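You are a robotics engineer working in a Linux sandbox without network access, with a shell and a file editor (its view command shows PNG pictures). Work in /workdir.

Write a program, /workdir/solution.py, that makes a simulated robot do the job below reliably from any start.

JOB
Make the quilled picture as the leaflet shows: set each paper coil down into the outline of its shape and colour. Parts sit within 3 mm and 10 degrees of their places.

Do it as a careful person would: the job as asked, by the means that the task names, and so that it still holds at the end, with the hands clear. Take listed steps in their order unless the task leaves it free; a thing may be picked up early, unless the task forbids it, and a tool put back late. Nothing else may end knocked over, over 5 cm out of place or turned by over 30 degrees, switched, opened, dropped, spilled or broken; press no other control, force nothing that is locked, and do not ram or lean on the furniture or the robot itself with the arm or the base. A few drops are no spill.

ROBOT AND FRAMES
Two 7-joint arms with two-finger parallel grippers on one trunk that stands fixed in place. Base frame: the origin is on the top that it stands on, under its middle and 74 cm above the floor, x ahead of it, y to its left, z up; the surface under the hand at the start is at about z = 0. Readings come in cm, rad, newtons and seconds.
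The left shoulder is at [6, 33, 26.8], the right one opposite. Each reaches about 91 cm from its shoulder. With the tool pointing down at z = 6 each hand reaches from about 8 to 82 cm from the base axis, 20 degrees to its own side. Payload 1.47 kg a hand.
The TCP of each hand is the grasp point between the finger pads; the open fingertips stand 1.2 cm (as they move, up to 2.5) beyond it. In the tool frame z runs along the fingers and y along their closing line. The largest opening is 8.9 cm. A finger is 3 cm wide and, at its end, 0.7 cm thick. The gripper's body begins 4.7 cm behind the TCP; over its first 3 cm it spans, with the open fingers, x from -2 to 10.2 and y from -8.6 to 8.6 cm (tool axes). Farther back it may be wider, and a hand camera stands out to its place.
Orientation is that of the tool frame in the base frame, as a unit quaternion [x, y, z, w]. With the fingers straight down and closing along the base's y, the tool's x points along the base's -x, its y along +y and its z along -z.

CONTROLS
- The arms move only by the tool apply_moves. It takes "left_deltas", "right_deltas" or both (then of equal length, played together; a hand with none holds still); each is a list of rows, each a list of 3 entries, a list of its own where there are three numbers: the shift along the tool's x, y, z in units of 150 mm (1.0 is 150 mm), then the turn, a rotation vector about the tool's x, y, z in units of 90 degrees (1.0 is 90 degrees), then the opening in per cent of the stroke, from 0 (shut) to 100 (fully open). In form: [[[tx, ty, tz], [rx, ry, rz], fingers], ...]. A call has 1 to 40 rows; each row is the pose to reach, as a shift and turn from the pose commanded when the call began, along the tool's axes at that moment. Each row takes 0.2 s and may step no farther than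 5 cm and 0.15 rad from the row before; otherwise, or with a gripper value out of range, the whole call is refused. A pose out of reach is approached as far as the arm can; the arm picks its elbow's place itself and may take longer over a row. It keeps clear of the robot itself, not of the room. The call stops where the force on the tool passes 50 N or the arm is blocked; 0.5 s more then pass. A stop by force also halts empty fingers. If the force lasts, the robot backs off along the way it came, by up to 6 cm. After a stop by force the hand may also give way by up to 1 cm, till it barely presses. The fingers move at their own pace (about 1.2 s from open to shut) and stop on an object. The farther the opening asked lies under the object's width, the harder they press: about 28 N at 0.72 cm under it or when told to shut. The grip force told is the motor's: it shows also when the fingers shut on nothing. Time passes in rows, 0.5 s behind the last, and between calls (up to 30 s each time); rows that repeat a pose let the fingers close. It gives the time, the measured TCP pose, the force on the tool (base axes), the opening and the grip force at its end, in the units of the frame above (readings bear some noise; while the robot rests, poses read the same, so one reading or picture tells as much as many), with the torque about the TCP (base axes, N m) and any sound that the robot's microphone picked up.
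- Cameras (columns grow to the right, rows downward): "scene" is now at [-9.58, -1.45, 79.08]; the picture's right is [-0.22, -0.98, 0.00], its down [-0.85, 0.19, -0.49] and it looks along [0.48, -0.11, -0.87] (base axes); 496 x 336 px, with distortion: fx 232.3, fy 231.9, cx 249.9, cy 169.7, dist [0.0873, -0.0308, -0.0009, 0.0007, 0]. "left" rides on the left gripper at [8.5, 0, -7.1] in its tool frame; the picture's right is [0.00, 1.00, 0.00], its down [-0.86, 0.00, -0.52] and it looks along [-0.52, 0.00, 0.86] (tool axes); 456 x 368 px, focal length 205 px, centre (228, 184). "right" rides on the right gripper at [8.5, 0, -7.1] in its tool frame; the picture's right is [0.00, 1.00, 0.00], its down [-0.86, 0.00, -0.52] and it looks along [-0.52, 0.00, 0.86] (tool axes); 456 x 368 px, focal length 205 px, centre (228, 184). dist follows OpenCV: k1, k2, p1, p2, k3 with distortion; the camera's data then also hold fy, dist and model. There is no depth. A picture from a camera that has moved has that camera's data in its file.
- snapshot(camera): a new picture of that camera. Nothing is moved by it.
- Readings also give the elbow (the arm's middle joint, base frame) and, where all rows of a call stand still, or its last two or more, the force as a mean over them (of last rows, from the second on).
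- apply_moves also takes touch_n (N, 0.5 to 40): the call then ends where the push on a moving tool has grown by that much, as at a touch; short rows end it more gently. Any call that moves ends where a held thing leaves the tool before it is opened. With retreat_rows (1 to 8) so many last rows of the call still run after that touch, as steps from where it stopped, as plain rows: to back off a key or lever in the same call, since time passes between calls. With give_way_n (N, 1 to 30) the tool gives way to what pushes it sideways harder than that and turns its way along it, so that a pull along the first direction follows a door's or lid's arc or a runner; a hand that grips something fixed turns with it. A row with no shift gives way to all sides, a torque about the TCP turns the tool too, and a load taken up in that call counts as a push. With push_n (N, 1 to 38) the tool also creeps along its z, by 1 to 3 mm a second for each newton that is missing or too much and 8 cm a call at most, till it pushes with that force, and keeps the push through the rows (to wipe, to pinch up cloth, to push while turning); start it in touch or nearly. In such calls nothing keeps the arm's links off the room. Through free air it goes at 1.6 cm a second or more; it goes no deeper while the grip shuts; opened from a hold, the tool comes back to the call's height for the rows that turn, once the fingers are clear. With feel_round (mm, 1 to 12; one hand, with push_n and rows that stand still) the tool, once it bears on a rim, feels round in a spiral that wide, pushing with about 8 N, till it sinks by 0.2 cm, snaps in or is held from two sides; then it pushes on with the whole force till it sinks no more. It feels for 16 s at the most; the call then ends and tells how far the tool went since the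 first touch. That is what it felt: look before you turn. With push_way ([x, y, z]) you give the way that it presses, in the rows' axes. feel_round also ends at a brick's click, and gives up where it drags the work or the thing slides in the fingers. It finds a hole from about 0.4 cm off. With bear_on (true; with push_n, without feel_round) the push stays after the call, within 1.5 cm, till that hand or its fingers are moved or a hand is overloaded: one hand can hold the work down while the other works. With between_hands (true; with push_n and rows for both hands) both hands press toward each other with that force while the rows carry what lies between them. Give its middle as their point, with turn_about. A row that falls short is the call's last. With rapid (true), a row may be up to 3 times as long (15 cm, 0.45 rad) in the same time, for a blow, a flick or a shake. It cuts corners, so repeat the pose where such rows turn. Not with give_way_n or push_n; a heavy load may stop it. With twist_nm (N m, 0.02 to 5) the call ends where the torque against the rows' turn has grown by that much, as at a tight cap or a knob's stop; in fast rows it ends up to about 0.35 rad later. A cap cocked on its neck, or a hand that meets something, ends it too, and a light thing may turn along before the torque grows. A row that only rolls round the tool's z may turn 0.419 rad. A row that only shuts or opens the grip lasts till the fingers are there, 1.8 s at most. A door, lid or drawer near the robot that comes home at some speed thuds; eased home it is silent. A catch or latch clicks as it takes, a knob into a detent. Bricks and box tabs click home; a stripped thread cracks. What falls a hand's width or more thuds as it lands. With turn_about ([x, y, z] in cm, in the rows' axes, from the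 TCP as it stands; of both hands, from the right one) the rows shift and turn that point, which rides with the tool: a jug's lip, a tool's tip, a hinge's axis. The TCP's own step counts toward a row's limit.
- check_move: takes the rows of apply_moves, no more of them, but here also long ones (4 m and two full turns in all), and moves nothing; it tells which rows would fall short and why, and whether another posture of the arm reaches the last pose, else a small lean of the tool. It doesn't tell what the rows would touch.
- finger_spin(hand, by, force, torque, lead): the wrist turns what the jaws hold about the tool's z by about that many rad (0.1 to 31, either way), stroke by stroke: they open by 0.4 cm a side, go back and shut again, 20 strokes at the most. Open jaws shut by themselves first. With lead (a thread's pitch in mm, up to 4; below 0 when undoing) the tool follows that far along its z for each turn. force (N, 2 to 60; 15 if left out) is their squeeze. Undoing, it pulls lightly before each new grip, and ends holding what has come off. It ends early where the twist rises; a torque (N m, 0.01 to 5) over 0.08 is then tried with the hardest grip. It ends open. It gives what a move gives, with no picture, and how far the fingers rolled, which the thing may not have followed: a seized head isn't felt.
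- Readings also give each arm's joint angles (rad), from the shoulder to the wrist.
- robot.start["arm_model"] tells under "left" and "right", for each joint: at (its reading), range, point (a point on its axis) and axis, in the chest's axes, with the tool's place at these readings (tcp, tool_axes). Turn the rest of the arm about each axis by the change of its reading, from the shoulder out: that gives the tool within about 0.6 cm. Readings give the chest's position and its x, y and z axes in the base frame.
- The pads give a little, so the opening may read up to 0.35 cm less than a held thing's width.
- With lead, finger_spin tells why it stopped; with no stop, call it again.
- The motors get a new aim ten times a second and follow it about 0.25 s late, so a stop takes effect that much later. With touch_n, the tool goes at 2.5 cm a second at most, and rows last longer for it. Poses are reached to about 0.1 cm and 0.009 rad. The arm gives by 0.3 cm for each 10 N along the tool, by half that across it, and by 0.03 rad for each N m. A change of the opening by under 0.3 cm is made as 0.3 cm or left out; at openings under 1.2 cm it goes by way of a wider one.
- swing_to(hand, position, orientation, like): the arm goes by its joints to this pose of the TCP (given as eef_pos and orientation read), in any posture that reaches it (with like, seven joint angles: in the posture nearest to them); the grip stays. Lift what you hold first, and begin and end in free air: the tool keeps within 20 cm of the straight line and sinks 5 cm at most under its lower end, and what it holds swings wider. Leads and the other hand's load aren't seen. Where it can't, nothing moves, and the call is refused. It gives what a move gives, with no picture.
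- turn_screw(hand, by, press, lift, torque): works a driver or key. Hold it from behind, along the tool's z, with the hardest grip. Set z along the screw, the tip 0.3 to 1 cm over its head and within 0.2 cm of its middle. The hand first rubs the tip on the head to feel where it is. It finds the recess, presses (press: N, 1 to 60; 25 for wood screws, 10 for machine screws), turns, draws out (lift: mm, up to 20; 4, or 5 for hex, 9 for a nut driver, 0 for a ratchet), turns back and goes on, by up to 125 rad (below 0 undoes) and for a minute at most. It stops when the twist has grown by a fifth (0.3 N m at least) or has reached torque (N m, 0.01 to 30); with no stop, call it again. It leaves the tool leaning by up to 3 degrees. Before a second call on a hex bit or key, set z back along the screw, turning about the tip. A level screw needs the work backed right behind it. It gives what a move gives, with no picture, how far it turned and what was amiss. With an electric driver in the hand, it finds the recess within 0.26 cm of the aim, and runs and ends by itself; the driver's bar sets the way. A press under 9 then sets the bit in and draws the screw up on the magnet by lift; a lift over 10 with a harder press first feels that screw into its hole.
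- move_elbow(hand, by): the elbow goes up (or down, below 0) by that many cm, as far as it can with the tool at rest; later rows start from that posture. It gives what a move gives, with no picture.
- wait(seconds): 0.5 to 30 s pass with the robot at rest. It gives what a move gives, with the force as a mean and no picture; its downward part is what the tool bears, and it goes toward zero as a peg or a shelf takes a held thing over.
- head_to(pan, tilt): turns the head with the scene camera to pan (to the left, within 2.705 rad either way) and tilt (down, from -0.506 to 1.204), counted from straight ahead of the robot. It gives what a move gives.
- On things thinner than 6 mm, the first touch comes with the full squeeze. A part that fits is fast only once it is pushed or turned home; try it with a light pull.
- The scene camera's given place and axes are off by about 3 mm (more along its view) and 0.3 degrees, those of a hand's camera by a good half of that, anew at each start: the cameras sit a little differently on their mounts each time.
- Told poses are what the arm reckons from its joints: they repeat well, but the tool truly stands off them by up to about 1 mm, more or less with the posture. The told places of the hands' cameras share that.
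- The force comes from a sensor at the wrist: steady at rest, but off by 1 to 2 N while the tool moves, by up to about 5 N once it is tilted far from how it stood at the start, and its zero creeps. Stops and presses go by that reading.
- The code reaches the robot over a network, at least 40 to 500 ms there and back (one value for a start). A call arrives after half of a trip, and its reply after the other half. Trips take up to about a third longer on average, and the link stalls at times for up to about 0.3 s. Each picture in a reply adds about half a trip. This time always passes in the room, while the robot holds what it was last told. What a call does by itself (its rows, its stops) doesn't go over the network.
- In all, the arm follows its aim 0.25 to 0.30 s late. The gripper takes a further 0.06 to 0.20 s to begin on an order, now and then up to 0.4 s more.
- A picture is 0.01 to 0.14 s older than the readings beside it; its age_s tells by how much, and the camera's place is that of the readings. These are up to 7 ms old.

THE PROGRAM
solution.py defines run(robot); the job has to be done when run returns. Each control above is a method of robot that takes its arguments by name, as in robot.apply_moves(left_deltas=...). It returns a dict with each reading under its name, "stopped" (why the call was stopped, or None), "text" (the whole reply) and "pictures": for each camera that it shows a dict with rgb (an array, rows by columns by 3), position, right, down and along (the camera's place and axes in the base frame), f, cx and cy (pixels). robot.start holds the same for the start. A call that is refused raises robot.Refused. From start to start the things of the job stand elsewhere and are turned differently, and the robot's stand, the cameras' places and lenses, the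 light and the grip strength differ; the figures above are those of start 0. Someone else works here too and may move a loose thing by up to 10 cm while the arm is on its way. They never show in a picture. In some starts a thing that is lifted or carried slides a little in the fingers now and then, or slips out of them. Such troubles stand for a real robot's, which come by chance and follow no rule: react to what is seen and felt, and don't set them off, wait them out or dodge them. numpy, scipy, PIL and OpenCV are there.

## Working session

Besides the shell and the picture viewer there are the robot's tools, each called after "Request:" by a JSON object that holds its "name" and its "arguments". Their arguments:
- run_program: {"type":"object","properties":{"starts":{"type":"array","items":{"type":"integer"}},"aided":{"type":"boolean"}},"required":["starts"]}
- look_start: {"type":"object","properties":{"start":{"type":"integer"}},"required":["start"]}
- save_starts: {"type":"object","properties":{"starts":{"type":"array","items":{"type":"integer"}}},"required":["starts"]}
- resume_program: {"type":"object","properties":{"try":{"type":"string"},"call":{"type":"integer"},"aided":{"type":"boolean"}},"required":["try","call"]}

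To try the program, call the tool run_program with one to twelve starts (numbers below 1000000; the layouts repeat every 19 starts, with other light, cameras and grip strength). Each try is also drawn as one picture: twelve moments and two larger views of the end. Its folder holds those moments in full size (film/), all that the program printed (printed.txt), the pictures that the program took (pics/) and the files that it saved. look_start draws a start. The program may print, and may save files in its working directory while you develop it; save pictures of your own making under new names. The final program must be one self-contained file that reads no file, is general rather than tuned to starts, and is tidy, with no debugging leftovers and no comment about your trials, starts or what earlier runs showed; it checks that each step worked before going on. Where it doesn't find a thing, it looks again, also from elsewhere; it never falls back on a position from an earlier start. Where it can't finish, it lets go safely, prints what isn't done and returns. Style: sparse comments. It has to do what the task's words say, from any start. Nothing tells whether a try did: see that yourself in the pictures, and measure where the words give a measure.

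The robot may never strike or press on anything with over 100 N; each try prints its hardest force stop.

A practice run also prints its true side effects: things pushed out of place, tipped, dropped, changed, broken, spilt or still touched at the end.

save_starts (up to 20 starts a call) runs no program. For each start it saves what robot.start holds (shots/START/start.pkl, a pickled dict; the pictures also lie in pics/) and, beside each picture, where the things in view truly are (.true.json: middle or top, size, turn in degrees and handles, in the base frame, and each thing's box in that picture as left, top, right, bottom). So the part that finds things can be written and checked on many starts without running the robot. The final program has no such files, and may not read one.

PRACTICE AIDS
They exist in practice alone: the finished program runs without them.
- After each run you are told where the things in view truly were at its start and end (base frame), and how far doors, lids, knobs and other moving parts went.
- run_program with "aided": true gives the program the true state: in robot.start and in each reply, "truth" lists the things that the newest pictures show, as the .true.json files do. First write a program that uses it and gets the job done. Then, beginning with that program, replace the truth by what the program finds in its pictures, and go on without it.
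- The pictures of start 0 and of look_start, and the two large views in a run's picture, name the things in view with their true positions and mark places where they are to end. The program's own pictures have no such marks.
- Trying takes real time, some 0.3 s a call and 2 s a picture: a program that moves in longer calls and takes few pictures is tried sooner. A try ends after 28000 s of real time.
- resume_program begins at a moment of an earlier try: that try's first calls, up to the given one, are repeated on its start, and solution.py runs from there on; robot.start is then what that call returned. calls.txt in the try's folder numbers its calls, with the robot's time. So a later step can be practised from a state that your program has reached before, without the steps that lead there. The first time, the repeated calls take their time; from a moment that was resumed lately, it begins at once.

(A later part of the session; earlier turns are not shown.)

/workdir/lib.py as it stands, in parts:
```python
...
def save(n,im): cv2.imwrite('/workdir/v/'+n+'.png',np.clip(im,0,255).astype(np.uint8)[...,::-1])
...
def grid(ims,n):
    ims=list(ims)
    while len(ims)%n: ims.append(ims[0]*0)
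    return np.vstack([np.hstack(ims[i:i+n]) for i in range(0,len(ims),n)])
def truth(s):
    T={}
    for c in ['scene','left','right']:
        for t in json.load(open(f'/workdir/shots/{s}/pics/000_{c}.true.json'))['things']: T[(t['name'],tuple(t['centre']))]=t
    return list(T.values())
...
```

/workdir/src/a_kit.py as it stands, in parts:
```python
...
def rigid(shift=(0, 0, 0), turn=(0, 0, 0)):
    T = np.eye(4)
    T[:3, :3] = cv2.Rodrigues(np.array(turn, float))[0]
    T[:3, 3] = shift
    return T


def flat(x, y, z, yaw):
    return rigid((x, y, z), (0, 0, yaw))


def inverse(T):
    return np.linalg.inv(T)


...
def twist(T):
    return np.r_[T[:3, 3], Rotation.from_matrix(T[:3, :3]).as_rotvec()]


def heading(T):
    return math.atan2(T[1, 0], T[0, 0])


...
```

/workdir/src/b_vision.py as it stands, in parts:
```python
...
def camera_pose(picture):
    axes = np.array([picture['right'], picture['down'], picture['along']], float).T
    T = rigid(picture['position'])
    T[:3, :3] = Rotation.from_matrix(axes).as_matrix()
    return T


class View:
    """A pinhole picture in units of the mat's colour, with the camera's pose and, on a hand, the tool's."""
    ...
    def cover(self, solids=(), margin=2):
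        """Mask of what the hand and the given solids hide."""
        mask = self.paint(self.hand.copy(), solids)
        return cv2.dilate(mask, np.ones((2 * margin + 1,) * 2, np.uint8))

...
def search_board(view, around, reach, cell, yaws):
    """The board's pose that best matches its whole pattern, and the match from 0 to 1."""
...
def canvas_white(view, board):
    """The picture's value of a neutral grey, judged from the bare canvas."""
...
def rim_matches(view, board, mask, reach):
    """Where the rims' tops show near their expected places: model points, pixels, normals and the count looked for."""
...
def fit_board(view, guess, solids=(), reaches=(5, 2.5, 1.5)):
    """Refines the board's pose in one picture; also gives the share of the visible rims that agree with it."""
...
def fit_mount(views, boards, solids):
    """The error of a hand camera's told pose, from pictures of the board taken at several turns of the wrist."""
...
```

```bash
cd /workdir; cat src/b_vision.py
```

```text
# ---------------------------------------------------------------- pictures

def camera_pose(picture):
    axes = np.array([picture['right'], picture['down'], picture['along']], float).T
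    T = rigid(picture['position'])
    T[:3, :3] = Rotation.from_matrix(axes).as_matrix()
    return T


class View:
    """A pinhole picture in units of the mat's colour, with the camera's pose and, on a hand, the tool's."""

    def __init__(self, picture, white, correction=np.eye(4), mount=None, opening=0.0):
        rgb = np.asarray(picture['rgb'])
        self.f = float(picture['f'])
        self.centre = np.array([picture['cx'] - 0.5, picture['cy'] - 0.5])
        if picture.get('dist') is not None:
            lens = np.array([[self.f, 0, self.centre[0]], [0, picture.get('fy', self.f), self.centre[1]], [0, 0, 1]])
            ideal = lens.copy()
            ideal[1, 1] = self.f
            rgb = cv2.undistort(rgb, lens, np.array(picture['dist'], float), None, ideal)
        self.raw = rgb.astype(np.float32)
        self.image = self.raw / np.float32(white)
        self.told = camera_pose(picture)
        self.camera = self.told @ correction
        self.tool = None if mount is None else self.told @ inverse(mount)
        self.hand = np.zeros(rgb.shape[:2], np.uint8)
        if mount is not None:
            self.hand[330:] = 1
            self.paint(self.hand, [carry(self.tool, b) for b in finger_boxes(opening)])

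    def from_tool(self):
        """The same picture with everything counted in the tool's frame."""
        view = copy.copy(self)
        view.camera, view.tool = inverse(self.tool) @ self.camera, np.eye(4)
        return view

    def project(self, points, camera=None):
        camera = self.camera if camera is None else camera
        q = (points - camera[:3, 3]) @ camera[:3, :3]
        return self.centre + self.f * q[..., :2] / np.maximum(q[..., 2:], 0.5)

    def ground(self, pixels, z):
        rays = np.c_[(np.reshape(pixels, (-1, 2)) - self.centre) / self.f, np.ones(np.size(pixels) // 2)]
        rays = rays @ self.camera[:3, :3].T
        return self.camera[:3, 3] + rays * ((z - self.camera[2, 3]) / np.minimum(rays[:, 2:], -0.02))

    def sample(self, pixels, image=None):
        image = self.image if image is None else image
        grid = pixels.reshape(-1, pixels.shape[-2], 2).astype(np.float32)
        values = cv2.remap(image, grid, None, cv2.INTER_LINEAR, borderMode=cv2.BORDER_REPLICATE)
        return values.reshape(pixels.shape[:-1] + image.shape[2:])

    def paint(self, mask, solids, origin=(0, 0)):
        for solid in solids:
            pixels = np.clip(self.project(solid) - origin, -2000, 2000)
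            cv2.fillConvexPoly(mask, cv2.convexHull(np.round(pixels * 16).astype(np.int32)), 1, shift=4)
        return mask

    def cover(self, solids=(), margin=2):
        """Mask of what the hand and the given solids hide."""
        mask = self.paint(self.hand.copy(), solids)
        return cv2.dilate(mask, np.ones((2 * margin + 1,) * 2, np.uint8))

    def clear(self, pixels, mask, border=4):
        rows, cols = mask.shape
        u, v = np.round(np.clip(pixels, -1, 1e4)).astype(int).T
        inside = (u >= border) & (u < cols - border) & (v >= border) & (v < rows - border)
        return inside & (mask[v.clip(0, rows - 1), u.clip(0, cols - 1)] == 0)

    def top_view(self, frame, half, cell, z):
        """The plane z seen from above; columns run along the frame's x and rows along its y."""
        xs, ys = (np.arange(-round(h / cell), round(h / cell) + 1) * cell for h in half)
        grid = np.stack(np.broadcast_arrays(xs[None], ys[:, None], z), -1)
        pixels = self.project(carry(frame, grid))
        seen = self.clear(pixels.reshape(-1, 2), self.hand, 1).reshape(grid.shape[:2])
        return self.sample(pixels), seen


def likeness(colours, tint, spread=0.075):
    """Near 1 where a colour is the tint in any light; very dark colours fit every tint."""
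    along = colours @ unit(tint).astype(np.float32)
    off = np.maximum((colours ** 2).sum(-1) - along ** 2, 0)
    return np.exp(-0.5 * off / (spread * np.abs(along) + 0.025) ** 2)


def colour_maps(image):
    """For each coil colour, how surely a pixel has it rather than another colour of the scene."""
    tints = [kind.tint for kind in KINDS.values()] + [GREY, CANVAS, WOOD, RIM]
    image = cv2.GaussianBlur(image, (0, 0), 0.7)
    fits = np.stack([likeness(image, tint, 0.06) for tint in tints])
    fits /= fits.sum(0) + 0.01
    return dict(zip(KINDS, fits))


def robust_fit(residuals, sigmas, start=None, steps=4):
    """Least squares over pixel residuals with outliers weighted down and the parameters tied to zero by sigmas."""
    sigmas = np.asarray(sigmas, float)
    x = np.zeros(len(sigmas)) if start is None else start.copy()
    for step in range(steps):
        r = residuals(x)
        J = np.stack([(residuals(x + 1e-4 * e) - r) / 1e-4 for e in np.eye(len(x))], 1)
        scale = max(0.45, 1.5 * np.median(np.abs(r)))
        w = 1 / (1 + (r / scale) ** 2) / max(1.0, scale)
        x -= np.linalg.solve(J.T @ (J * w[:, None]) + np.diag(sigmas ** -2), J.T @ (w * r) + x / sigmas ** 2)
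    return x


def peak(scores, offsets):
    rows = np.arange(len(scores))
    k = scores.argmax(1).clip(1, len(offsets) - 2)
    before, best, after = scores[rows, k - 1], scores[rows, k], scores[rows, k + 1]
    fraction = np.clip(0.5 * (before - after) / np.minimum(before - 2 * best + after, -1e-9), -1, 1)
    return offsets[k] + fraction * (offsets[1] - offsets[0]), best


# ---------------------------------------------------------------- board and tray

def opponent(image):
    total = image.sum(-1) + 0.1
    return np.stack([(image[..., 0] - image[..., 1]) / total, (image[..., 1] - image[..., 2]) / total,
                     0.15 * np.log(total)], -1).astype(np.float32)


@lru_cache(maxsize=None)
def board_pattern(cell):
    half = np.array(BOARD_SIZE) / 2
    size = int(round(np.hypot(*half) / 0.05))
    image = np.zeros((2 * size + 1, 2 * size + 1, 3), np.float32)

    def fill(points, tint, level):
        cv2.fillConvexPoly(image, np.round(points[:, :2] / 0.05 + size).astype(np.int32), [c * level for c in tint])
    for inset, tint, level in ((0, FRAME, 1.1), (FRAME_WIDTH, CANVAS, 3.4)):
        x, y = half - inset
        fill(box(-x, x, -y, y, 0, 0)[:4], tint, level)
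    for index, (colour, *_) in enumerate(OUTLINES):
        fill(carry(seat(index), contour(colour, 0.3)[0]), RIM, 2.0)
        fill(carry(seat(index), contour(colour)[0]), KINDS[colour].tint, 1.7)
    return cv2.GaussianBlur(image, (0, 0), 0.7 * cell / 0.05), size


def search_board(view, around, reach, cell, yaws):
    """The board's pose that best matches its whole pattern, and the match from 0 to 1."""
    pattern, size = board_pattern(cell)
    nx, ny = (int(s / 2 / cell) for s in BOARD_SIZE)
    grid = np.stack(np.meshgrid(np.arange(-nx, nx + 1), np.arange(-ny, ny + 1)), -1) * cell / 0.05 + size
    template = opponent(cv2.remap(pattern, grid.astype(np.float32), None, cv2.INTER_LINEAR))
    best = (None, -1.0)
    for yaw in yaws:
        frame = flat(around[0], around[1], 0, yaw)
        top, seen = view.top_view(frame, (nx * cell + reach, ny * cell + reach), cell, RIM_Z - 0.2)
        if not seen.any():
            continue
        top = opponent(top)
        top[~seen] = top[seen].mean(0)
        scores = cv2.matchTemplate(top, template, cv2.TM_CCOEFF_NORMED)
        _, score, _, place = cv2.minMaxLoc(scores)
        if score > best[1]:
            x, y = (np.array(place) - (np.array(scores.shape[::-1]) - 1) / 2) * cell
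            best = (frame @ rigid((x, y, 0)), score)
    return best


def canvas_white(view, board):
    """The picture's value of a neutral grey, judged from the bare canvas."""
    spots = [(x, y, CANVAS_Z) for x in np.arange(1.8, 11, 0.5) for y in (-0.6, -1.1, -1.6)]
    spots += [(x, y, CANVAS_Z) for x in (1.4, 1.9) for y in np.arange(-8, 8, 0.5)]
    pixels = view.project(carry(board, spots))
    pixels = pixels[view.clear(pixels, view.hand)]
    if len(pixels) < 10:
        return None
    values = view.sample(pixels, view.raw)
    lit = values[(values.sum(1) >= np.percentile(values.sum(1), 30)) & (values.max(1) < 250)]
    return np.median(lit if len(lit) > 5 else values, 0) / (3.5 * np.array(CANVAS))


def rim_matches(view, board, mask, reach):
    """Where the rims' tops show near their expected places: model points, pixels, normals and the count looked for."""
    points, normals = rim_lines()
    world, out = carry(board, points), normals @ board[:3, :3].T
    pixels = view.project(world)
    along = unit(view.project(world + 0.01 * np.cross((0, 0, 1), out)) - pixels)
    across = np.c_[along[:, 1], -along[:, 0]]
    half = np.abs(((view.project(world + RIM_HALF * out) - pixels) * across).sum(1))
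    keep = view.clear(pixels, mask, 8) & (half > 0.95)
    points, pixels, across, half = points[keep], pixels[keep], across[keep], half[keep, None]
    if not len(points):
        return points, pixels, across, 0
    offsets = np.arange(-reach, reach + 0.01, 0.25)

    def colours(shift):
        return view.sample(pixels[:, None] + across[:, None] * (offsets + shift)[..., None])
    middle, left, right = colours(0 * half), colours(-half - 0.8), colours(half + 0.8)
    steps = np.linalg.norm(colours(0.8 - half) - left, axis=-1) * np.linalg.norm(colours(half - 0.8) - right, axis=-1)
    brighter = middle.sum(-1) > np.minimum(left.sum(-1), right.sum(-1))
    shift, score = peak(np.sqrt(steps) * likeness(middle, RIM, 0.06) * brighter, offsets)
    found = score > 0.04
    return points[found], (pixels + across * shift[:, None])[found], across[found], len(points)


def misfit(view, T, match, camera=None):
    points, pixels, normals = match[:3]
    return ((view.project(carry(T, points), camera) - pixels) * normals).sum(1)


def fit_board(view, guess, solids=(), reaches=(5, 2.5, 1.5)):
    """Refines the board's pose in one picture; also gives the share of the visible rims that agree with it."""
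    mask = view.cover(solids, 3)
    x = np.zeros(6)
    for reach in reaches:
        match = rim_matches(view, guess @ rigid(x[:3], x[3:]), mask, reach)
        if len(match[0]) < 30:
            return guess, 0.0
        x = robust_fit(lambda x: misfit(view, guess @ rigid(x[:3], x[3:]), match),
                       (1, 1, 0.08, 0.004, 0.004, 0.1), x)
    board = guess @ rigid(x[:3], x[3:])
    return board, (np.abs(misfit(view, board, match)) < 0.6).sum() / match[3]


def level(board):
    return flat(board[0, 3], board[1, 3], 0, heading(board))


def fit_mount(views, boards, solids):
    """The error of a hand camera's told pose, from pictures of the board taken at several turns of the wrist."""
    matches = [rim_matches(v, b, v.cover(solids, 3), 1.5) for v, b in zip(views, boards)]
    start = level(boards[0])

    def residuals(x):
        board, correction = start @ flat(x[6], x[7], 0, x[8]), rigid(x[:3], x[3:6])
        return np.concatenate([misfit(v, board, m, v.told @ correction) for v, m in zip(views, matches)])
    x = robust_fit(residuals, (0.2, 0.2, 0.2, 0.002, 0.001, 0.001, 2, 2, 0.1), steps=10)
    return rigid(x[:3], x[3:6]), start @ flat(x[6], x[7], 0, x[8])


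def greyness(image):
    return likeness(image, GREY, 0.05) - likeness(image, WOOD, 0.07)


def search_tray(view, board):
    cell, reach = 0.3, 14.0
    nx, ny = (int(s / 2 / cell) for s in TRAY_SIZE)
    template = np.full((2 * ny + 17, 2 * nx + 17), -1, np.float32)
    template[8:-8, 8:-8] = 0
    template[9:-9, 9:-9] = 1
    template[17:-17, 17:-17] = 0
    best = (None, -np.inf)
    for yaw in np.radians(np.arange(-20, 20.1, 1)):
        frame = flat(board[0, 3], board[1, 3], 0, yaw)
        top, seen = view.top_view(frame, ((nx + 8) * cell + reach, (ny + 8) * cell + reach), cell, 1.0)
        scores = cv2.matchTemplate((greyness(top) * seen).astype(np.float32), template, cv2.TM_CCORR)
        _, score, _, place = cv2.minMaxLoc(scores)
        if score > best[1]:
            x, y = (np.array(place) - (np.array(scores.shape[::-1]) - 1) / 2) * cell
            best = (frame @ rigid((x, y, 0)), score)
    return best[0]


def fit_tray(views, guess):
    """Refines the tray's pose on the line where the grey mat meets its wooden rim."""
    hx, hy = np.array(TRAY_SIZE) / 2
    sides = [((s * hx, y, 0), (s, 0, 0)) for s in (1, -1) for y in np.arange(1 - hy, hy, 1.0)]
    sides += [((x, s * hy, 0), (0, s, 0)) for s in (1, -1) for x in np.arange(1 - hx, hx, 1.0)]
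    points, normals = np.array(sides).transpose(1, 0, 2)
    offsets = np.arange(-1.6, 1.61, 0.05)
    rows = []
    for view in views:
        eye = carry(inverse(guess), view.camera[:3, 3])
        line = points.copy()
        line[:, 2] = np.where(((eye - points) * normals).sum(1) > 0, TRAY_RIM_Z, MAT_Z)
        pixels = view.project(carry(guess, line[:, None] + normals[:, None] * offsets[:, None]))
        keep = view.clear(pixels[:, 0], view.hand) & view.clear(pixels[:, -1], view.hand)
        keep &= np.linalg.norm(pixels[:, 0] - pixels[:, -1], axis=1) > 12
        if keep.any():
            grey = greyness(view.sample(pixels[keep]))
            step = np.r_[np.ones(8), 0, -np.ones(8)][None] / 8
            shift, score = peak(cv2.filter2D(grey, -1, step)[:, 8:-8], offsets[8:-8])
            rows.append(np.c_[(line[keep] + normals[keep] * shift[:, None]), line[keep], normals[keep]][score > 0.7])
    rows = np.vstack(rows) if rows else np.zeros((0, 9))
    if len(rows) < 20:
        return guess
    x = robust_fit(lambda x: 5 * ((carry(flat(x[0], x[1], 0, x[2]), rows[:, 3:6]) - rows[:, :3]) * rows[:, 6:]).sum(1),
                   (0.5, 0.5, 0.01), steps=8)
    return guess @ flat(x[0], x[1], 0, x[2])


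# ---------------------------------------------------------------- coils

def silhouette(view, colour, T):
    """Model points along the edge of a coil's image, with their pixels and outward normals."""
    corners = prism(colour)
    pixels = view.project(carry(T, corners))
    ring = cv2.convexHull(pixels.astype(np.float32), returnPoints=False)[:, 0]
    ring = np.r_[ring, ring[0]]
    sides = np.diff(pixels[ring], axis=0)
    arc = np.r_[0, np.cumsum(np.linalg.norm(sides, axis=1))]
    count = int(np.clip(arc[-1] / 1.5, 16, 160))
    stations = (np.arange(count) + 0.5) * arc[-1] / count
    points = np.stack([np.interp(stations, arc, c) for c in corners[ring].T], 1)
    sides = unit(sides[np.searchsorted(arc, stations).clip(1, len(sides)) - 1])
    return points, view.project(carry(T, points)), np.c_[sides[:, 1], -sides[:, 0]]


def edge_matches(view, colour, T, mask, reach):
    """Where the coil's edge shows near its expected place: model points, pixels, normals and the count looked for."""
    points, pixels, normals = silhouette(view, colour, T)
    keep = view.clear(pixels, mask)
    points, pixels, normals = points[keep], pixels[keep], normals[keep]
    if not len(points):
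        return points, pixels, normals, 0
    offsets = np.arange(-reach - 2.5, reach + 2.51, 0.5)
    profile = view.sample(pixels[:, None] + normals[:, None] * offsets[:, None])
    n = len(offsets) - 10
    inner = sum(profile[:, k:k + n] for k in (1, 2, 3)) / 3
    outer = sum(profile[:, k:k + n] for k in (7, 8, 9)) / 3
    tint = KINDS[colour].tint
    contrast = np.linalg.norm(inner - outer, axis=-1) / (np.linalg.norm(inner + outer, axis=-1) + 0.15)
    score = np.sqrt(contrast) * likeness(inner, tint, 0.09) * (1 - 0.85 * likeness(outer, tint, 0.06))
    shift, best = peak(score, offsets[5:-5])
    window = np.arange(-2.5, 2.51, 0.5)
    for _ in range(2):
        profile = view.sample(pixels[:, None] + normals[:, None] * (shift[:, None] + window)[..., None])
        inner, outer = profile[:, :3].mean(1), profile[:, -3:].mean(1)
        share = ((profile - outer[:, None]) * (inner - outer)[:, None]).sum(-1)
        share /= ((inner - outer) ** 2).sum(-1)[:, None] + 1e-6
        shift = shift + np.clip(share[:, 2:-2].clip(0, 1).sum(1) * 0.5 - 1.75, -0.7, 0.7)
    found = best > 0.12
    return points[found], (pixels + normals * shift[:, None])[found], normals[found], len(points)


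UPRIGHT = (1, 1, 0.3, 1e-4, 1e-4, 0.5)
FREE = (1, 1, 1, 0.5, 0.5, 0.5)


def fit_coil(views, colour, guess, sigmas, solids=(), reaches=(5, 3, 1.5, 1.5), start=None):
    """Refines a coil's pose on its edge in the pictures; also gives the share of the visible edge that agrees."""
    masks = [view.cover(solids) for view in views]
    sigmas = np.r_[sigmas, 0.08]
    if KINDS[colour].form == 'round':
        sigmas[5] = 1e-4
    x = np.zeros(7) if start is None else np.r_[twist(inverse(guess) @ start), 0]

    def residuals(x):
        return np.concatenate([misfit(v, guess @ rigid(x[:3], x[3:6]), m) + x[6] for v, m in zip(views, matches)])
    for reach in reaches:
        matches = [edge_matches(v, colour, guess @ rigid(x[:3], x[3:6]), m, reach) for v, m in zip(views, masks)]
        if sum(len(m[0]) for m in matches) < 10:
            return guess, 0.0
        x = robust_fit(residuals, sigmas, x, 3)
    return guess @ rigid(x[:3], x[3:6]), (np.abs(residuals(x)) < 0.8).sum() / sum(m[3] for m in matches)
```

```bash
cd /workdir; cat lib.py; cat base.py; cat explore4.py; cat t1.py; cat kin.py
```

```text
import pickle, json, glob, sys, os
for _f in sorted(glob.glob('/workdir/src/[a-z]_*.py')): exec(compile(open(_f).read(),_f,'exec'))
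np.set_printoptions(precision=3,suppress=True,linewidth=160)
def save(n,im): cv2.imwrite('/workdir/v/'+n+'.png',np.clip(im,0,255).astype(np.uint8)[...,::-1])
def crop(view,centre,half=45,k=4,gain=170):
    c=np.round(centre).astype(int); im=cv2.copyMakeBorder(view.image,200,200,200,200,0)[c[1]-half+200:c[1]+half+200,c[0]-half+200:c[0]+half+200]
    im=np.ascontiguousarray(np.clip(cv2.resize(np.clip(im,0,9)**0.75,None,fx=k,fy=k,interpolation=cv2.INTER_CUBIC)*gain,0,255).astype(np.uint8))
    def dots(px,col):
        for p in px: cv2.circle(im,tuple(np.round((p-c+half+0.5)*k-0.5).astype(int)),1,col,-1)
    return im,dots
def grid(ims,n):
    ims=list(ims)
    while len(ims)%n: ims.append(ims[0]*0)
    return np.vstack([np.hstack(ims[i:i+n]) for i in range(0,len(ims),n)])
def truth(s):
    T={}
    for c in ['scene','left','right']:
        for t in json.load(open(f'/workdir/shots/{s}/pics/000_{c}.true.json'))['things']: T[(t['name'],tuple(t['centre']))]=t
    return list(T.values())
def true_pose(t):
    c=t['name'].split()[0]; K=KINDS[c]
    return c,flat(*t['centre'],math.radians(t['yaw']))@rigid(((K.length-K.width)/2 if K.form=='drop' else 0,0,0))
import math, pickle, os, sys
import numpy as np
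import cv2
from scipy.spatial.transform import Rotation as Rot

DOWN = np.diag([-1.0, 1.0, -1.0])
def rz(a):
    c, s = math.cos(a), math.sin(a)
    return np.array([[c, -s, 0], [s, c, 0], [0, 0, 1.0]])
def down(yaw): return rz(yaw) @ DOWN

class Arm:
    def __init__(self, robot, side):
        self.robot, self.side = robot, side
        s = robot.start
        self.p = np.array(s[side + '_eef_pos'], float)
        self.R = Rot.from_quat(s[side + '_orientation']).as_matrix()
        self.grip = 100
        self.last = s
    def go(self, p=None, R=None, grip=None, step=4.0, hold=0, **kw):
        p = self.p if p is None else np.array(p, float)
        R = self.R if R is None else R
        if grip is not None: self.grip = grip
        p0, R0 = self.p.copy(), self.R.copy()
        rv = Rot.from_matrix(R0.T @ R).as_rotvec()
        n = max(1, math.ceil(np.linalg.norm(p - p0) / step), math.ceil(np.linalg.norm(rv) / 0.14))
        d = R0.T @ (p - p0)
        rows = [[list(d * k / n / 15), list(rv * k / n / (math.pi / 2)), self.grip] for k in range(1, n + 1)]
        rows += [rows[-1]] * hold
        r = self.robot.apply_moves(**{self.side + '_deltas': rows}, **kw)
        self.p, self.R = p, R
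        self.last = r
        return r
def wrap(a): return (a + math.pi) % (2 * math.pi) - math.pi
def like(side, p, yaw, flip):
    s = 1 if side == 'left' else -1
    az = math.atan2(p[1] - 33 * s, p[0] - 6); r = math.hypot(p[1] - 33 * s, p[0] - 6) + (7.6 if flip else -7.6)
    h = p[2] + 24.67 - 26.82; d = math.hypot(r, h); a, b = 29.77, 35.11
    up = math.atan2(r, h) - math.acos((a * a + d * d - b * b) / (2 * a * d))
    bend = math.pi - math.acos((a * a + b * b - d * d) / (2 * a * b))
    q2 = up - 0.177; q4 = bend + 0.177 + 0.2225
    q6 = math.pi - q2 - q4
    return [-s * az, q2, 0, q4, 3.0 * flip, -q6 if flip else q6, s * wrap(yaw - az - (0 if flip else math.pi))]
def run(robot):
    def swing(side, p, yaw, flip):
        q = like(side, p, yaw, flip)
        try:
            r = robot.swing_to(hand=side, position=list(p), orientation=list(Rot.from_matrix(down(yaw)).as_quat()), like=q)
            print('swing', side, p, np.round(q, 2), r[side + '_joint angles'], r[side + '_eef_pos'], r[side + '_elbow'], r['time'], r['stopped'])
        except robot.Refused as e:
            print('refused', side, p, e)
    def probe(side, p0, yaw0, flip, pts):
        s = 1 if side == 'left' else -1
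        R0 = down(yaw0); az0 = math.atan2(p0[1] - 33 * s, p0[0] - 6); base = 0 if flip else math.pi
        for x, y in pts:
            az = math.atan2(y - 33 * s, x - 6); out = []; why = {}
            for q in range(-150, 151, 50):
                turn = az - az0 + math.radians(q) - wrap(yaw0 - az0 - base)
                rows = []
                for k in range(1, 5):
                    p = np.array(p0) + (np.array([x, y, 8]) - p0) * k / 4
                    rows.append([list(R0.T @ (p - p0) / 15), list(Rot.from_rotvec([0, 0, -turn * k / 4]).as_rotvec() / (math.pi / 2)), 35])
                rows.append([list(R0.T @ (np.array([x, y, 3.3]) - p0) / 15), rows[-1][1], 35])
                t = robot.check_move(**{side + '_deltas': rows})['text']
                out.append('ok' if 'every row' in t else '--')
                if 'every row' not in t: why[q] = t[t.find(':') + 2:][:170]
            print(side, flip, (x, y), round(math.hypot(x - 6, y - 33 * s)), ' '.join(out), '#', list(why.items())[len(why) // 2] if why else '')
    print(robot.move_elbow(hand='right', by=20)['right_joint angles'])
    print(robot.move_elbow(hand='left', by=20)['left_joint angles'])
    robot.apply_moves(left_deltas=[[[0, 0, 0], [0, 0, 0], 35]] * 3, right_deltas=[[[0, 0, 0], [0, 0, 0], 35]] * 3)
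    Rp = [(6, -23), (10, -22), (13.4, -23.6), (8, -15), (8.1, -17.2), (16, -31), (16.6, -29.9), (18, -26.3), (15, -19), (22, -33), (22, -38), (21.3, -43.6), (22.4, -30.5), (26, -38), (28, -33)]
    Lp = [(20.2, 32.5), (20.1, 22.2), (24.3, 32.7), (25.4, 33.8)]
    swing('right', (38, -42, 22), -1.8, 0)
    swing('left', (32, 0, 14), 1.5, 0)
    probe('left', (32, 0, 14), 1.5, 0, Rp)
    swing('left', (38, 42, 22), 1.8, 0)
    swing('right', (32, 0, 14), -1.5, 0)
    probe('right', (32, 0, 14), -1.5, 0, Lp + Rp[-2:])
    for flip in (1, -1):
        swing('right', (30, -25, 16), -1.5, flip)
        robot.snapshot(camera='scene')
        probe('right', (30, -25, 16), -1.5, flip, Rp + [(35, -10), (40, 5)])
    swing('right', (38, -42, 22), -1.8, 0)
    for flip in (1, -1):
        swing('left', (30, 25, 16), 1.5, flip)
        probe('left', (30, 25, 16), 1.5, flip, Lp + [(30, 0)])
from lib import *
import time
for s in range(19):
    st=pickle.load(open(f'shots/{s}/start.pkl','rb')); p=st['pictures']['scene']; t0=time.time()
    v=View(p,np.full(3,np.median(p['rgb'])))
    b,sc=search_board(v,(33,0),28,0.35,np.radians(np.arange(0,360,5)))
    b,sc=search_board(v,b[:2,3],1.5,0.2,heading(b)+np.radians(np.arange(-4,4.1,1)))
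    w=canvas_white(v,b); v=View(p,w); tr=search_tray(v,b)
    t=truth(s)[0]
    print(s,round(sc,2),b[:2,3]-t['centre'][:2],round(math.degrees(wrap(heading(b)-math.radians(t['yaw']))),1),w.round(),'tray',tr[:2,3]-t['centre'][:2],round(math.degrees(heading(tr)),1),round(time.time()-t0,1))
from geo import *
class Kin:
    def __init__(s,m):
        s.q0=np.array(m['at']); s.pt=np.array(m['point'])+[0,0,26.82]; s.ax=np.array(m['axis']); s.ax/=np.linalg.norm(s.ax,axis=1)[:,None]
        s.tcp=np.array(m['tcp'])+[0,0,26.82]; s.R=np.array(m['tool_axes']).T; s.rng=np.array(m['range'])
    def fk(s,q):
        R=np.eye(3); t=np.zeros(3); P=[];A=[]
        for k in range(7):
            P.append(R@s.pt[k]+t); A.append(R@s.ax[k])
            Q=Rot.from_rotvec(s.ax[k]*(q[k]-s.q0[k])).as_matrix()
            t=t+R@(s.pt[k]-Q@s.pt[k]); R=R@Q
        return R@s.tcp+t,R@s.R,np.array(P),np.array(A)
```

View /workdir/start0/pics/000_scene.png

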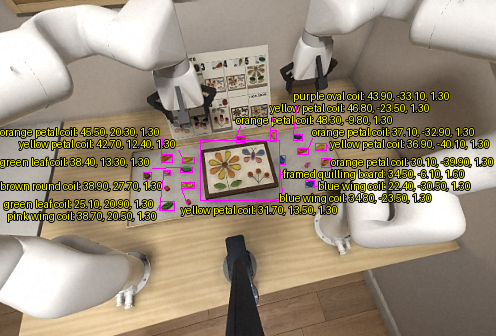

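```bash
cd /workdir; cat > t2.py <<'E'
from lib import *
L=pickle.load(open('runs/004_start0/log.pkl','rb'))
print([ (l[0],l[1]) for l in L])
ims=[l[3]['pictures'][l[1]]['rgb'] for l in L]
idx=[0,1,8,9,11,12]
save('a',grid([ims[i] for i in idx],3))
print(L[0][3].keys()); print({k:v for k,v in L[0][3]['pictures']['left'].items() if k!='rgb'})
st=pickle.load(open('shots/0/start.pkl','rb')); print(st.keys()); print(st['text'][:3000])
for t in truth(0): print(t)
E
python3 t2.py
```

```text
[('spin', 'left'), ('spin', 'left'), ('spin', 'left'), ('spin', 'left'), ('yellow:over', 'left'), ('yellow:above', 'left'), ('yellow:open', 'left'), ('yellow:shut', 'left'), ('yellow:up', 'left'), ('orange:over', 'left'), ('orange:above', 'left'), ('orange:open', 'left'), ('orange:shut', 'left'), ('orange:up', 'left'), ('green:over', 'left'), ('green:above', 'left'), ('green:open', 'left'), ('green:shut', 'left'), ('green:up', 'left'), ('pink:over', 'left'), ('pink:above', 'left'), ('pink:open', 'left'), ('pink:shut', 'left'), ('pink:up', 'left'), ('brown:over', 'left'), ('brown:above', 'left'), ('brown:open', 'left'), ('brown:shut', 'left'), ('brown:up', 'left'), ('spin', 'right'), ('spin', 'right'), ('spin', 'right'), ('spin', 'right'), ('blue:over', 'right'), ('blue:above', 'right'), ('blue:open', 'right'), ('blue:shut', 'right'), ('blue:up', 'right'), ('purple:over', 'right'), ('purple:above', 'right'), ('purple:open', 'right'), ('purple:shut', 'right'), ('purple:up', 'right')]
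dict_keys(['stopped', 'text', 'taken', 'truth', 'pictures'])
{'position': array([26.45, -3.06, 16.06]), 'right': array([ 0.342,  0.94 , -0.001]), 'down': array([ 0.806, -0.293,  0.515]), 'along': array([ 0.483, -0.177, -0.857]), 'f': 204.8, 'cx': 228.0, 'cy': 184.0, 'age_s': 0.039}
dict_keys(['stopped', 'text', 'time', 'left_eef_pos', 'left_orientation', 'left_ft_force', 'left_moment', 'left_gripper_width', 'left_grip_force', 'left_joint angles', 'left_elbow', 'right_eef_pos', 'right_orientation', 'right_ft_force', 'right_moment', 'right_gripper_width', 'right_grip_force', 'right_joint angles', 'right_elbow', 'chest position', 'chest axes', 'head pan, tilt', 'pictures', 'arm_model'])
time: 0.0
left_eef_pos: [38.71, 5.86, 29.34]
left_orientation: [-0.001, 1.0, 0.0, 0.0]
left_ft_force: [0.0, 0.0, 0.0]
left_moment: [0.0, 0.0, 0.0]
left_gripper_width: 8.87
left_grip_force: 0.1
left_joint angles: [0.567, -0.182, 0.115, 2.047, 0.021, 1.276, -2.466]
left_elbow: [5.5, 32.6, 56.61]
right_eef_pos: [45.3, -30.77, 26.59]
right_orientation: [0.002, 1.0, 0.001, 0.0]
right_ft_force: [0.0, 0.0, 0.0]
right_moment: [0.0, 0.0, 0.0]
right_gripper_width: 8.87
right_grip_force: 0.0
right_joint angles: [1.229, -0.557, -0.97, 2.194, -0.466, 1.314, -2.674]
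right_elbow: [5.81, -46.7, 53.19]
chest position: [0.01, -0.01, 26.82]
chest axes: [[1.0, 0.0004, 0.0], [-0.0004, 1.0, 0.0], [0.0, 0.0, 1.0]]
head pan, tilt: [-0.222, 1.059]
{'name': 'framed quilling board', 'centre': [34.5, -6.1, 1.6], 'size': [26.8, 20.8, 2.2], 'yaw': -92.0, 'tilt': 0, 'foot_top_z': [0.5, 2.7], 'box': [299, 0, 456, 124]}
{'name': 'brown round coil', 'centre': [38.9, 27.7, 1.3], 'size': [2.3, 2.3, 1.6], 'yaw': -95.0, 'tilt': 0, 'foot_top_z': [0.5, 2.1]}
{'name': 'orange petal coil', 'centre': [30.1, -39.9, 1.3], 'size': [4.2, 2.0, 1.6], 'yaw': 112.0, 'tilt': 0, 'foot_top_z': [0.5, 2.1], 'box': [135, 0, 163, 3]}
{'name': 'yellow petal coil', 'centre': [42.7, 12.4, 1.3], 'size': [4.2, 2.0, 1.6], 'yaw': 93.0, 'tilt': 0, 'foot_top_z': [0.5, 2.1]}
{'name': 'orange petal coil', 'centre': [45.5, 20.3, 1.3], 'size': [4.2, 2.0, 1.6], 'yaw': 106.0, 'tilt': 0, 'foot_top_z': [0.5, 2.1]}
{'name': 'yellow petal coil', 'centre': [31.7, 13.5, 1.3], 'size': [4.2, 2.0, 1.6], 'yaw': -97.0, 'tilt': 0, 'foot_top_z': [0.5, 2.1]}
{'name': 'orange petal coil', 'centre': [37.1, -32.9, 1.3], 'size': [4.2, 2.0, 1.6], 'yaw': 88.0, 'tilt': 0, 'foot_top_z': [0.5, 2.1], 'box': [196, 53, 228, 71]}
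{'name': 'yellow petal coil', 'centre': [36.9, -40.1, 1.3], 'size': [4.2, 2.0, 1.6], 'yaw': -83.0, 'tilt': 0, 'foot_top_z': [0.5, 2.1], 'box': [142, 52, 176, 70]}
{'name': 'orange petal coil', 'centre': [48.3, -9.8, 1.3], 'size': [4.2, 2.0, 1.6], 'yaw': -118.0, 'tilt': 0, 'foot_top_z': [0.5, 2.1], 'box': [343, 131, 369, 150]}
{'name': 'yellow petal coil', 'centre': [46.8, -23.5, 1.3], 'size': [4.2, 2.0, 1.6], 'yaw': 6.0, 'tilt': 0, 'foot_top_z': [0.5, 2.1], 'box': [266, 118, 281, 147]}
{'name': 'green leaf coil', 'centre': [38.4, 13.3, 1.3], 'size': [4.2, 1.8, 1.6], 'yaw': 77.0, 'tilt': 0, 'foot_top_z': [0.5, 2.1]}
{'name': 'green leaf coil', 'centre': [25.1, 20.9, 1.3], 'size': [4.2, 1.8, 1.6], 'yaw': -73.0, 'tilt': 0, 'foot_top_z': [0.5, 2.1]}
{'name': 'purple oval coil', 'centre': [43.9, -33.1, 1.3], 'size': [3.4, 1.3, 1.6], 'yaw': 67.0, 'tilt': 0, 'foot_top_z': [0.5, 2.1], 'box': [202, 106, 224, 121]}
{'name': 'blue wing coil', 'centre': [22.4, -30.5, 1.3], 'size': [3.3, 2.1, 1.6], 'yaw': -99.0, 'tilt': 0, 'foot_top_z': [0.5, 2.1]}
{'name': 'blue wing coil', 'centre': [34.8, -23.5, 1.3], 'size': [3.3, 2.1, 1.6], 'yaw': -176.0, 'tilt': 0, 'foot_top_z': [0.5, 2.1], 'box': [275, 24, 295, 56]}
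{'name': 'pink wing coil', 'centre': [38.7, 20.5, 1.3], 'size': [2.5, 1.6, 1.6], 'yaw': -105.0, 'tilt': 0, 'foot_top_z': [0.5, 2.1]}
```

View /workdir/v/a.png

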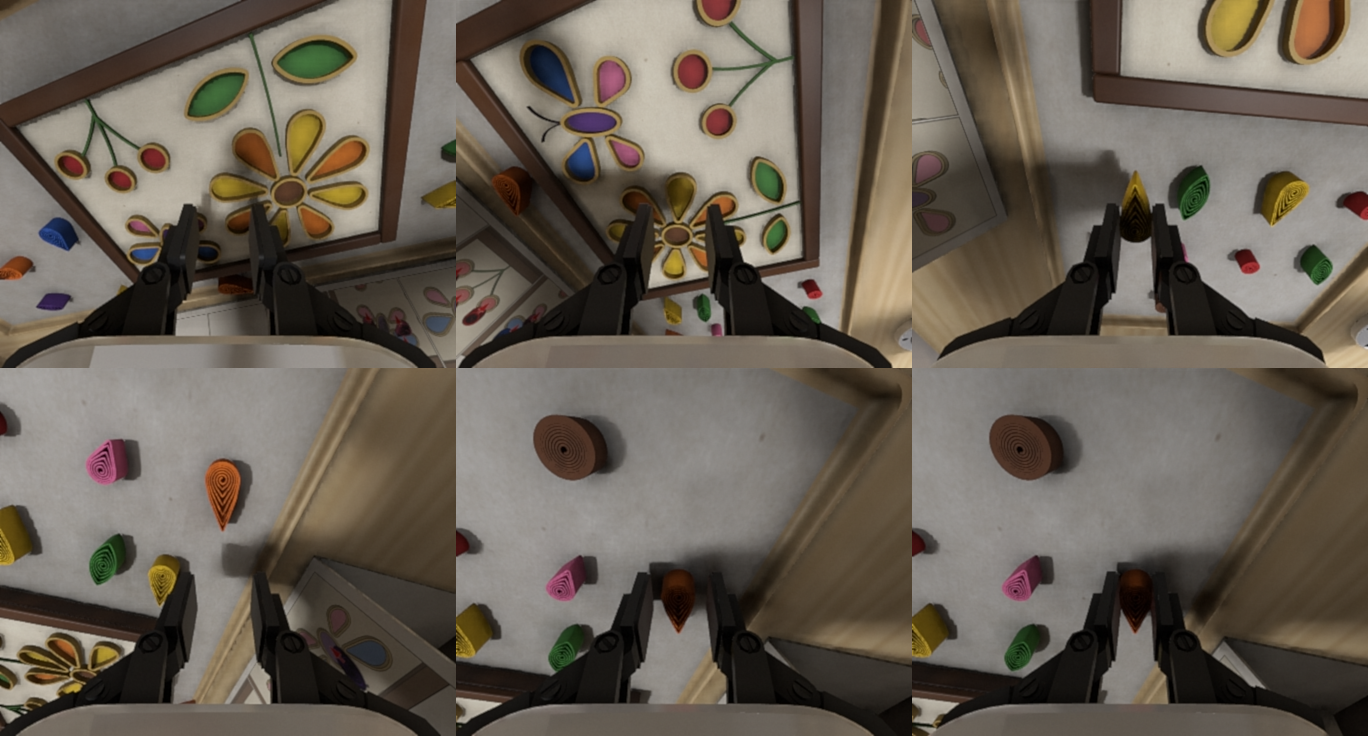

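```bash
cd /workdir; cat > t3.py <<'E'
from lib import *
import time
L=pickle.load(open('runs/004_start0/log.pkl','rb'))
st=pickle.load(open('shots/0/start.pkl','rb'))
def tool_pose(r,side):
    T=rigid(r[side+'_eef_pos']); T[:3,:3]=Rotation.from_quat(r[side+'_orientation']).as_matrix(); return T
tb=flat(34.5,-6.1,0,math.radians(-92))
out={}
ims=[]
for side in ('left','right'):
    mount=inverse(tool_pose(st,side))@camera_pose(st['pictures'][side]); print(side,twist(mount))
    S=[l for l in L if l[0]=='spin' and l[1]==side]
    views=[];boards=[]
    for l in S:
        p=l[3]['pictures'][side]; t0=time.time()
        v=View(p,np.full(3,np.median(p['rgb'])),mount=mount,opening=l[2][side+'_gripper_width'])
        print(' tool diff',twist(inverse(tool_pose(l[2],side))@v.tool))
        b,sc=search_board(v,tb[:2,3]+[.7,-.6],2.5,0.15,heading(tb)+np.radians(np.arange(-3,3.1,1)))
        w=canvas_white(v,b)
        v=View(p,w,mount=mount,opening=l[2][side+'_gripper_width'])
        b2,q=fit_board(v,b)
        print(side,round(sc,2),w,twist(inverse(tb)@b),twist(inverse(tb)@b2),q,time.time()-t0)
        views.append(v);boards.append(b2)
    c,b=fit_mount(views,boards,())
    print('mount',twist(c),twist(inverse(tb)@b))
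    out[side]=(mount,c,w,b)
    for l in S:
        v=View(l[3]['pictures'][side],w,c,mount,l[2][side+'_gripper_width']); t0=time.time()
        b2,q=fit_board(v,b); print(twist(inverse(b)@b2),q,time.time()-t0)
        im=cv2.resize(v.raw,None,fx=2,fy=2,interpolation=cv2.INTER_CUBIC).clip(0,255).astype(np.uint8)
        m=rim_matches(v,b2,v.cover((),3),1.5)
        for p in m[1]: cv2.circle(im,tuple(np.round(p*2+0.5).astype(int)),1,(0,0,255),-1)
        cs,_=cv2.findContours(cv2.resize(v.hand,None,fx=2,fy=2),cv2.RETR_LIST,cv2.CHAIN_APPROX_NONE); cv2.drawContours(im,cs,-1,(0,255,0),1)
        ims.append(im)
pickle.dump(out,open('cal0.pkl','wb'))
save('a',grid([ims[0],ims[5]],2))
E
python3 t3.py
```

```text
left [ 8.53   0.027 -7.02  -0.425 -0.426  1.529]
 tool diff [-0.01  -0.019 -0.074  0.004 -0.003 -0.003]
left 0.67 [150.436 146.73  143.017] [ 0.275 -0.029  0.     0.     0.     0.   ] [ 0.27  -0.002 -0.189  0.002 -0.001  0.004] 0.7872340425531915 0.14882469177246094
 tool diff [-0.054  0.005 -0.015 -0.001  0.001  0.   ]
left 0.62 [160.865 157.426 153.744] [-0.025  0.271  0.     0.     0.     0.   ] [-0.013  0.28  -0.197 -0.    -0.     0.003] 0.8288288288288288 0.10719704627990723
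 tool diff [-0.055 -0.008 -0.029 -0.    -0.001  0.001]
left 0.65 [153.711 151.046 147.922] [-0.325  0.121  0.     0.     0.     0.   ] [-0.266  0.007 -0.203  0.002  0.     0.002] 0.7327102803738318 0.09883666038513184
 tool diff [-0.111 -0.036 -0.088 -0.    -0.001  0.003]
left 0.63 [151.405 148.021 144.196] [-0.025 -0.329  0.     0.     0.     0.   ] [ 0.005 -0.265 -0.145  0.004  0.002  0.003] 0.7474541751527495 0.09830689430236816
mount [ 0.257 -0.001 -0.215 -0.002 -0.    -0.   ] [ 0.004 -0.002  0.     0.     0.     0.004]
[-0.006 -0.003 -0.002  0.002 -0.001  0.   ] 0.7902542372881356 0.01798844337463379
[-0.011  0.012 -0.024  0.001 -0.001 -0.001] 0.8070953436807096 0.01683950424194336
[ 0.001  0.014 -0.017  0.002  0.001 -0.001] 0.7214953271028037 0.018970966339111328
[-0.006  0.009  0.038  0.004  0.002 -0.   ] 0.7585513078470825 0.018621444702148438
right [ 8.4    0.011 -7.07  -0.425 -0.426  1.528]
 tool diff [ 0.063 -0.081  0.015 -0.006 -0.002 -0.   ]
right 0.72 [171.268 161.741 154.672] [-0.025  0.121  0.     0.     0.     0.   ] [ 0.039  0.054  0.042 -0.001  0.     0.   ] 0.7854077253218884 0.09281158447265625
 tool diff [ 0.105  0.059  0.04  -0.002 -0.002  0.   ]
right 0.7 [172.55  162.834 155.352] [-0.025  0.271  0.     0.     0.     0.   ] [-0.094  0.197  0.083  0.004  0.004  0.001] 0.7739872068230277 0.08789753913879395
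 tool diff [ 0.187  0.022  0.041 -0.001 -0.002 -0.002]
right 0.65 [181.122 170.832 164.126] [0.125 0.271 0.    0.    0.    0.   ] [ 0.044  0.336  0.044  0.009  0.004 -0.001] 0.7058823529411765 0.08960628509521484
 tool diff [ 0.102 -0.084  0.049 -0.002 -0.001 -0.001]
right 0.64 [181.556 171.122 164.356] [0.125 0.121 0.    0.    0.    0.   ] [ 0.144  0.161  0.021 -0.    -0.003 -0.001] 0.7410071942446043 0.08909940719604492
mount [-0.05  -0.002  0.097 -0.004 -0.    -0.   ] [ 0.04   0.18   0.     0.     0.    -0.001]
[ 0.011 -0.003 -0.004  0.001  0.     0.001] 0.7806451612903226 0.017262935638427734
[-0.01   0.003  0.035  0.004  0.002  0.001] 0.7749469214437368 0.01727581024169922
[-0.007  0.032 -0.009  0.006  0.004 -0.   ] 0.7137614678899082 0.019611597061157227
[-0.019 -0.005 -0.027  0.    -0.    -0.   ] 0.7601918465227818 0.01642632484436035
```

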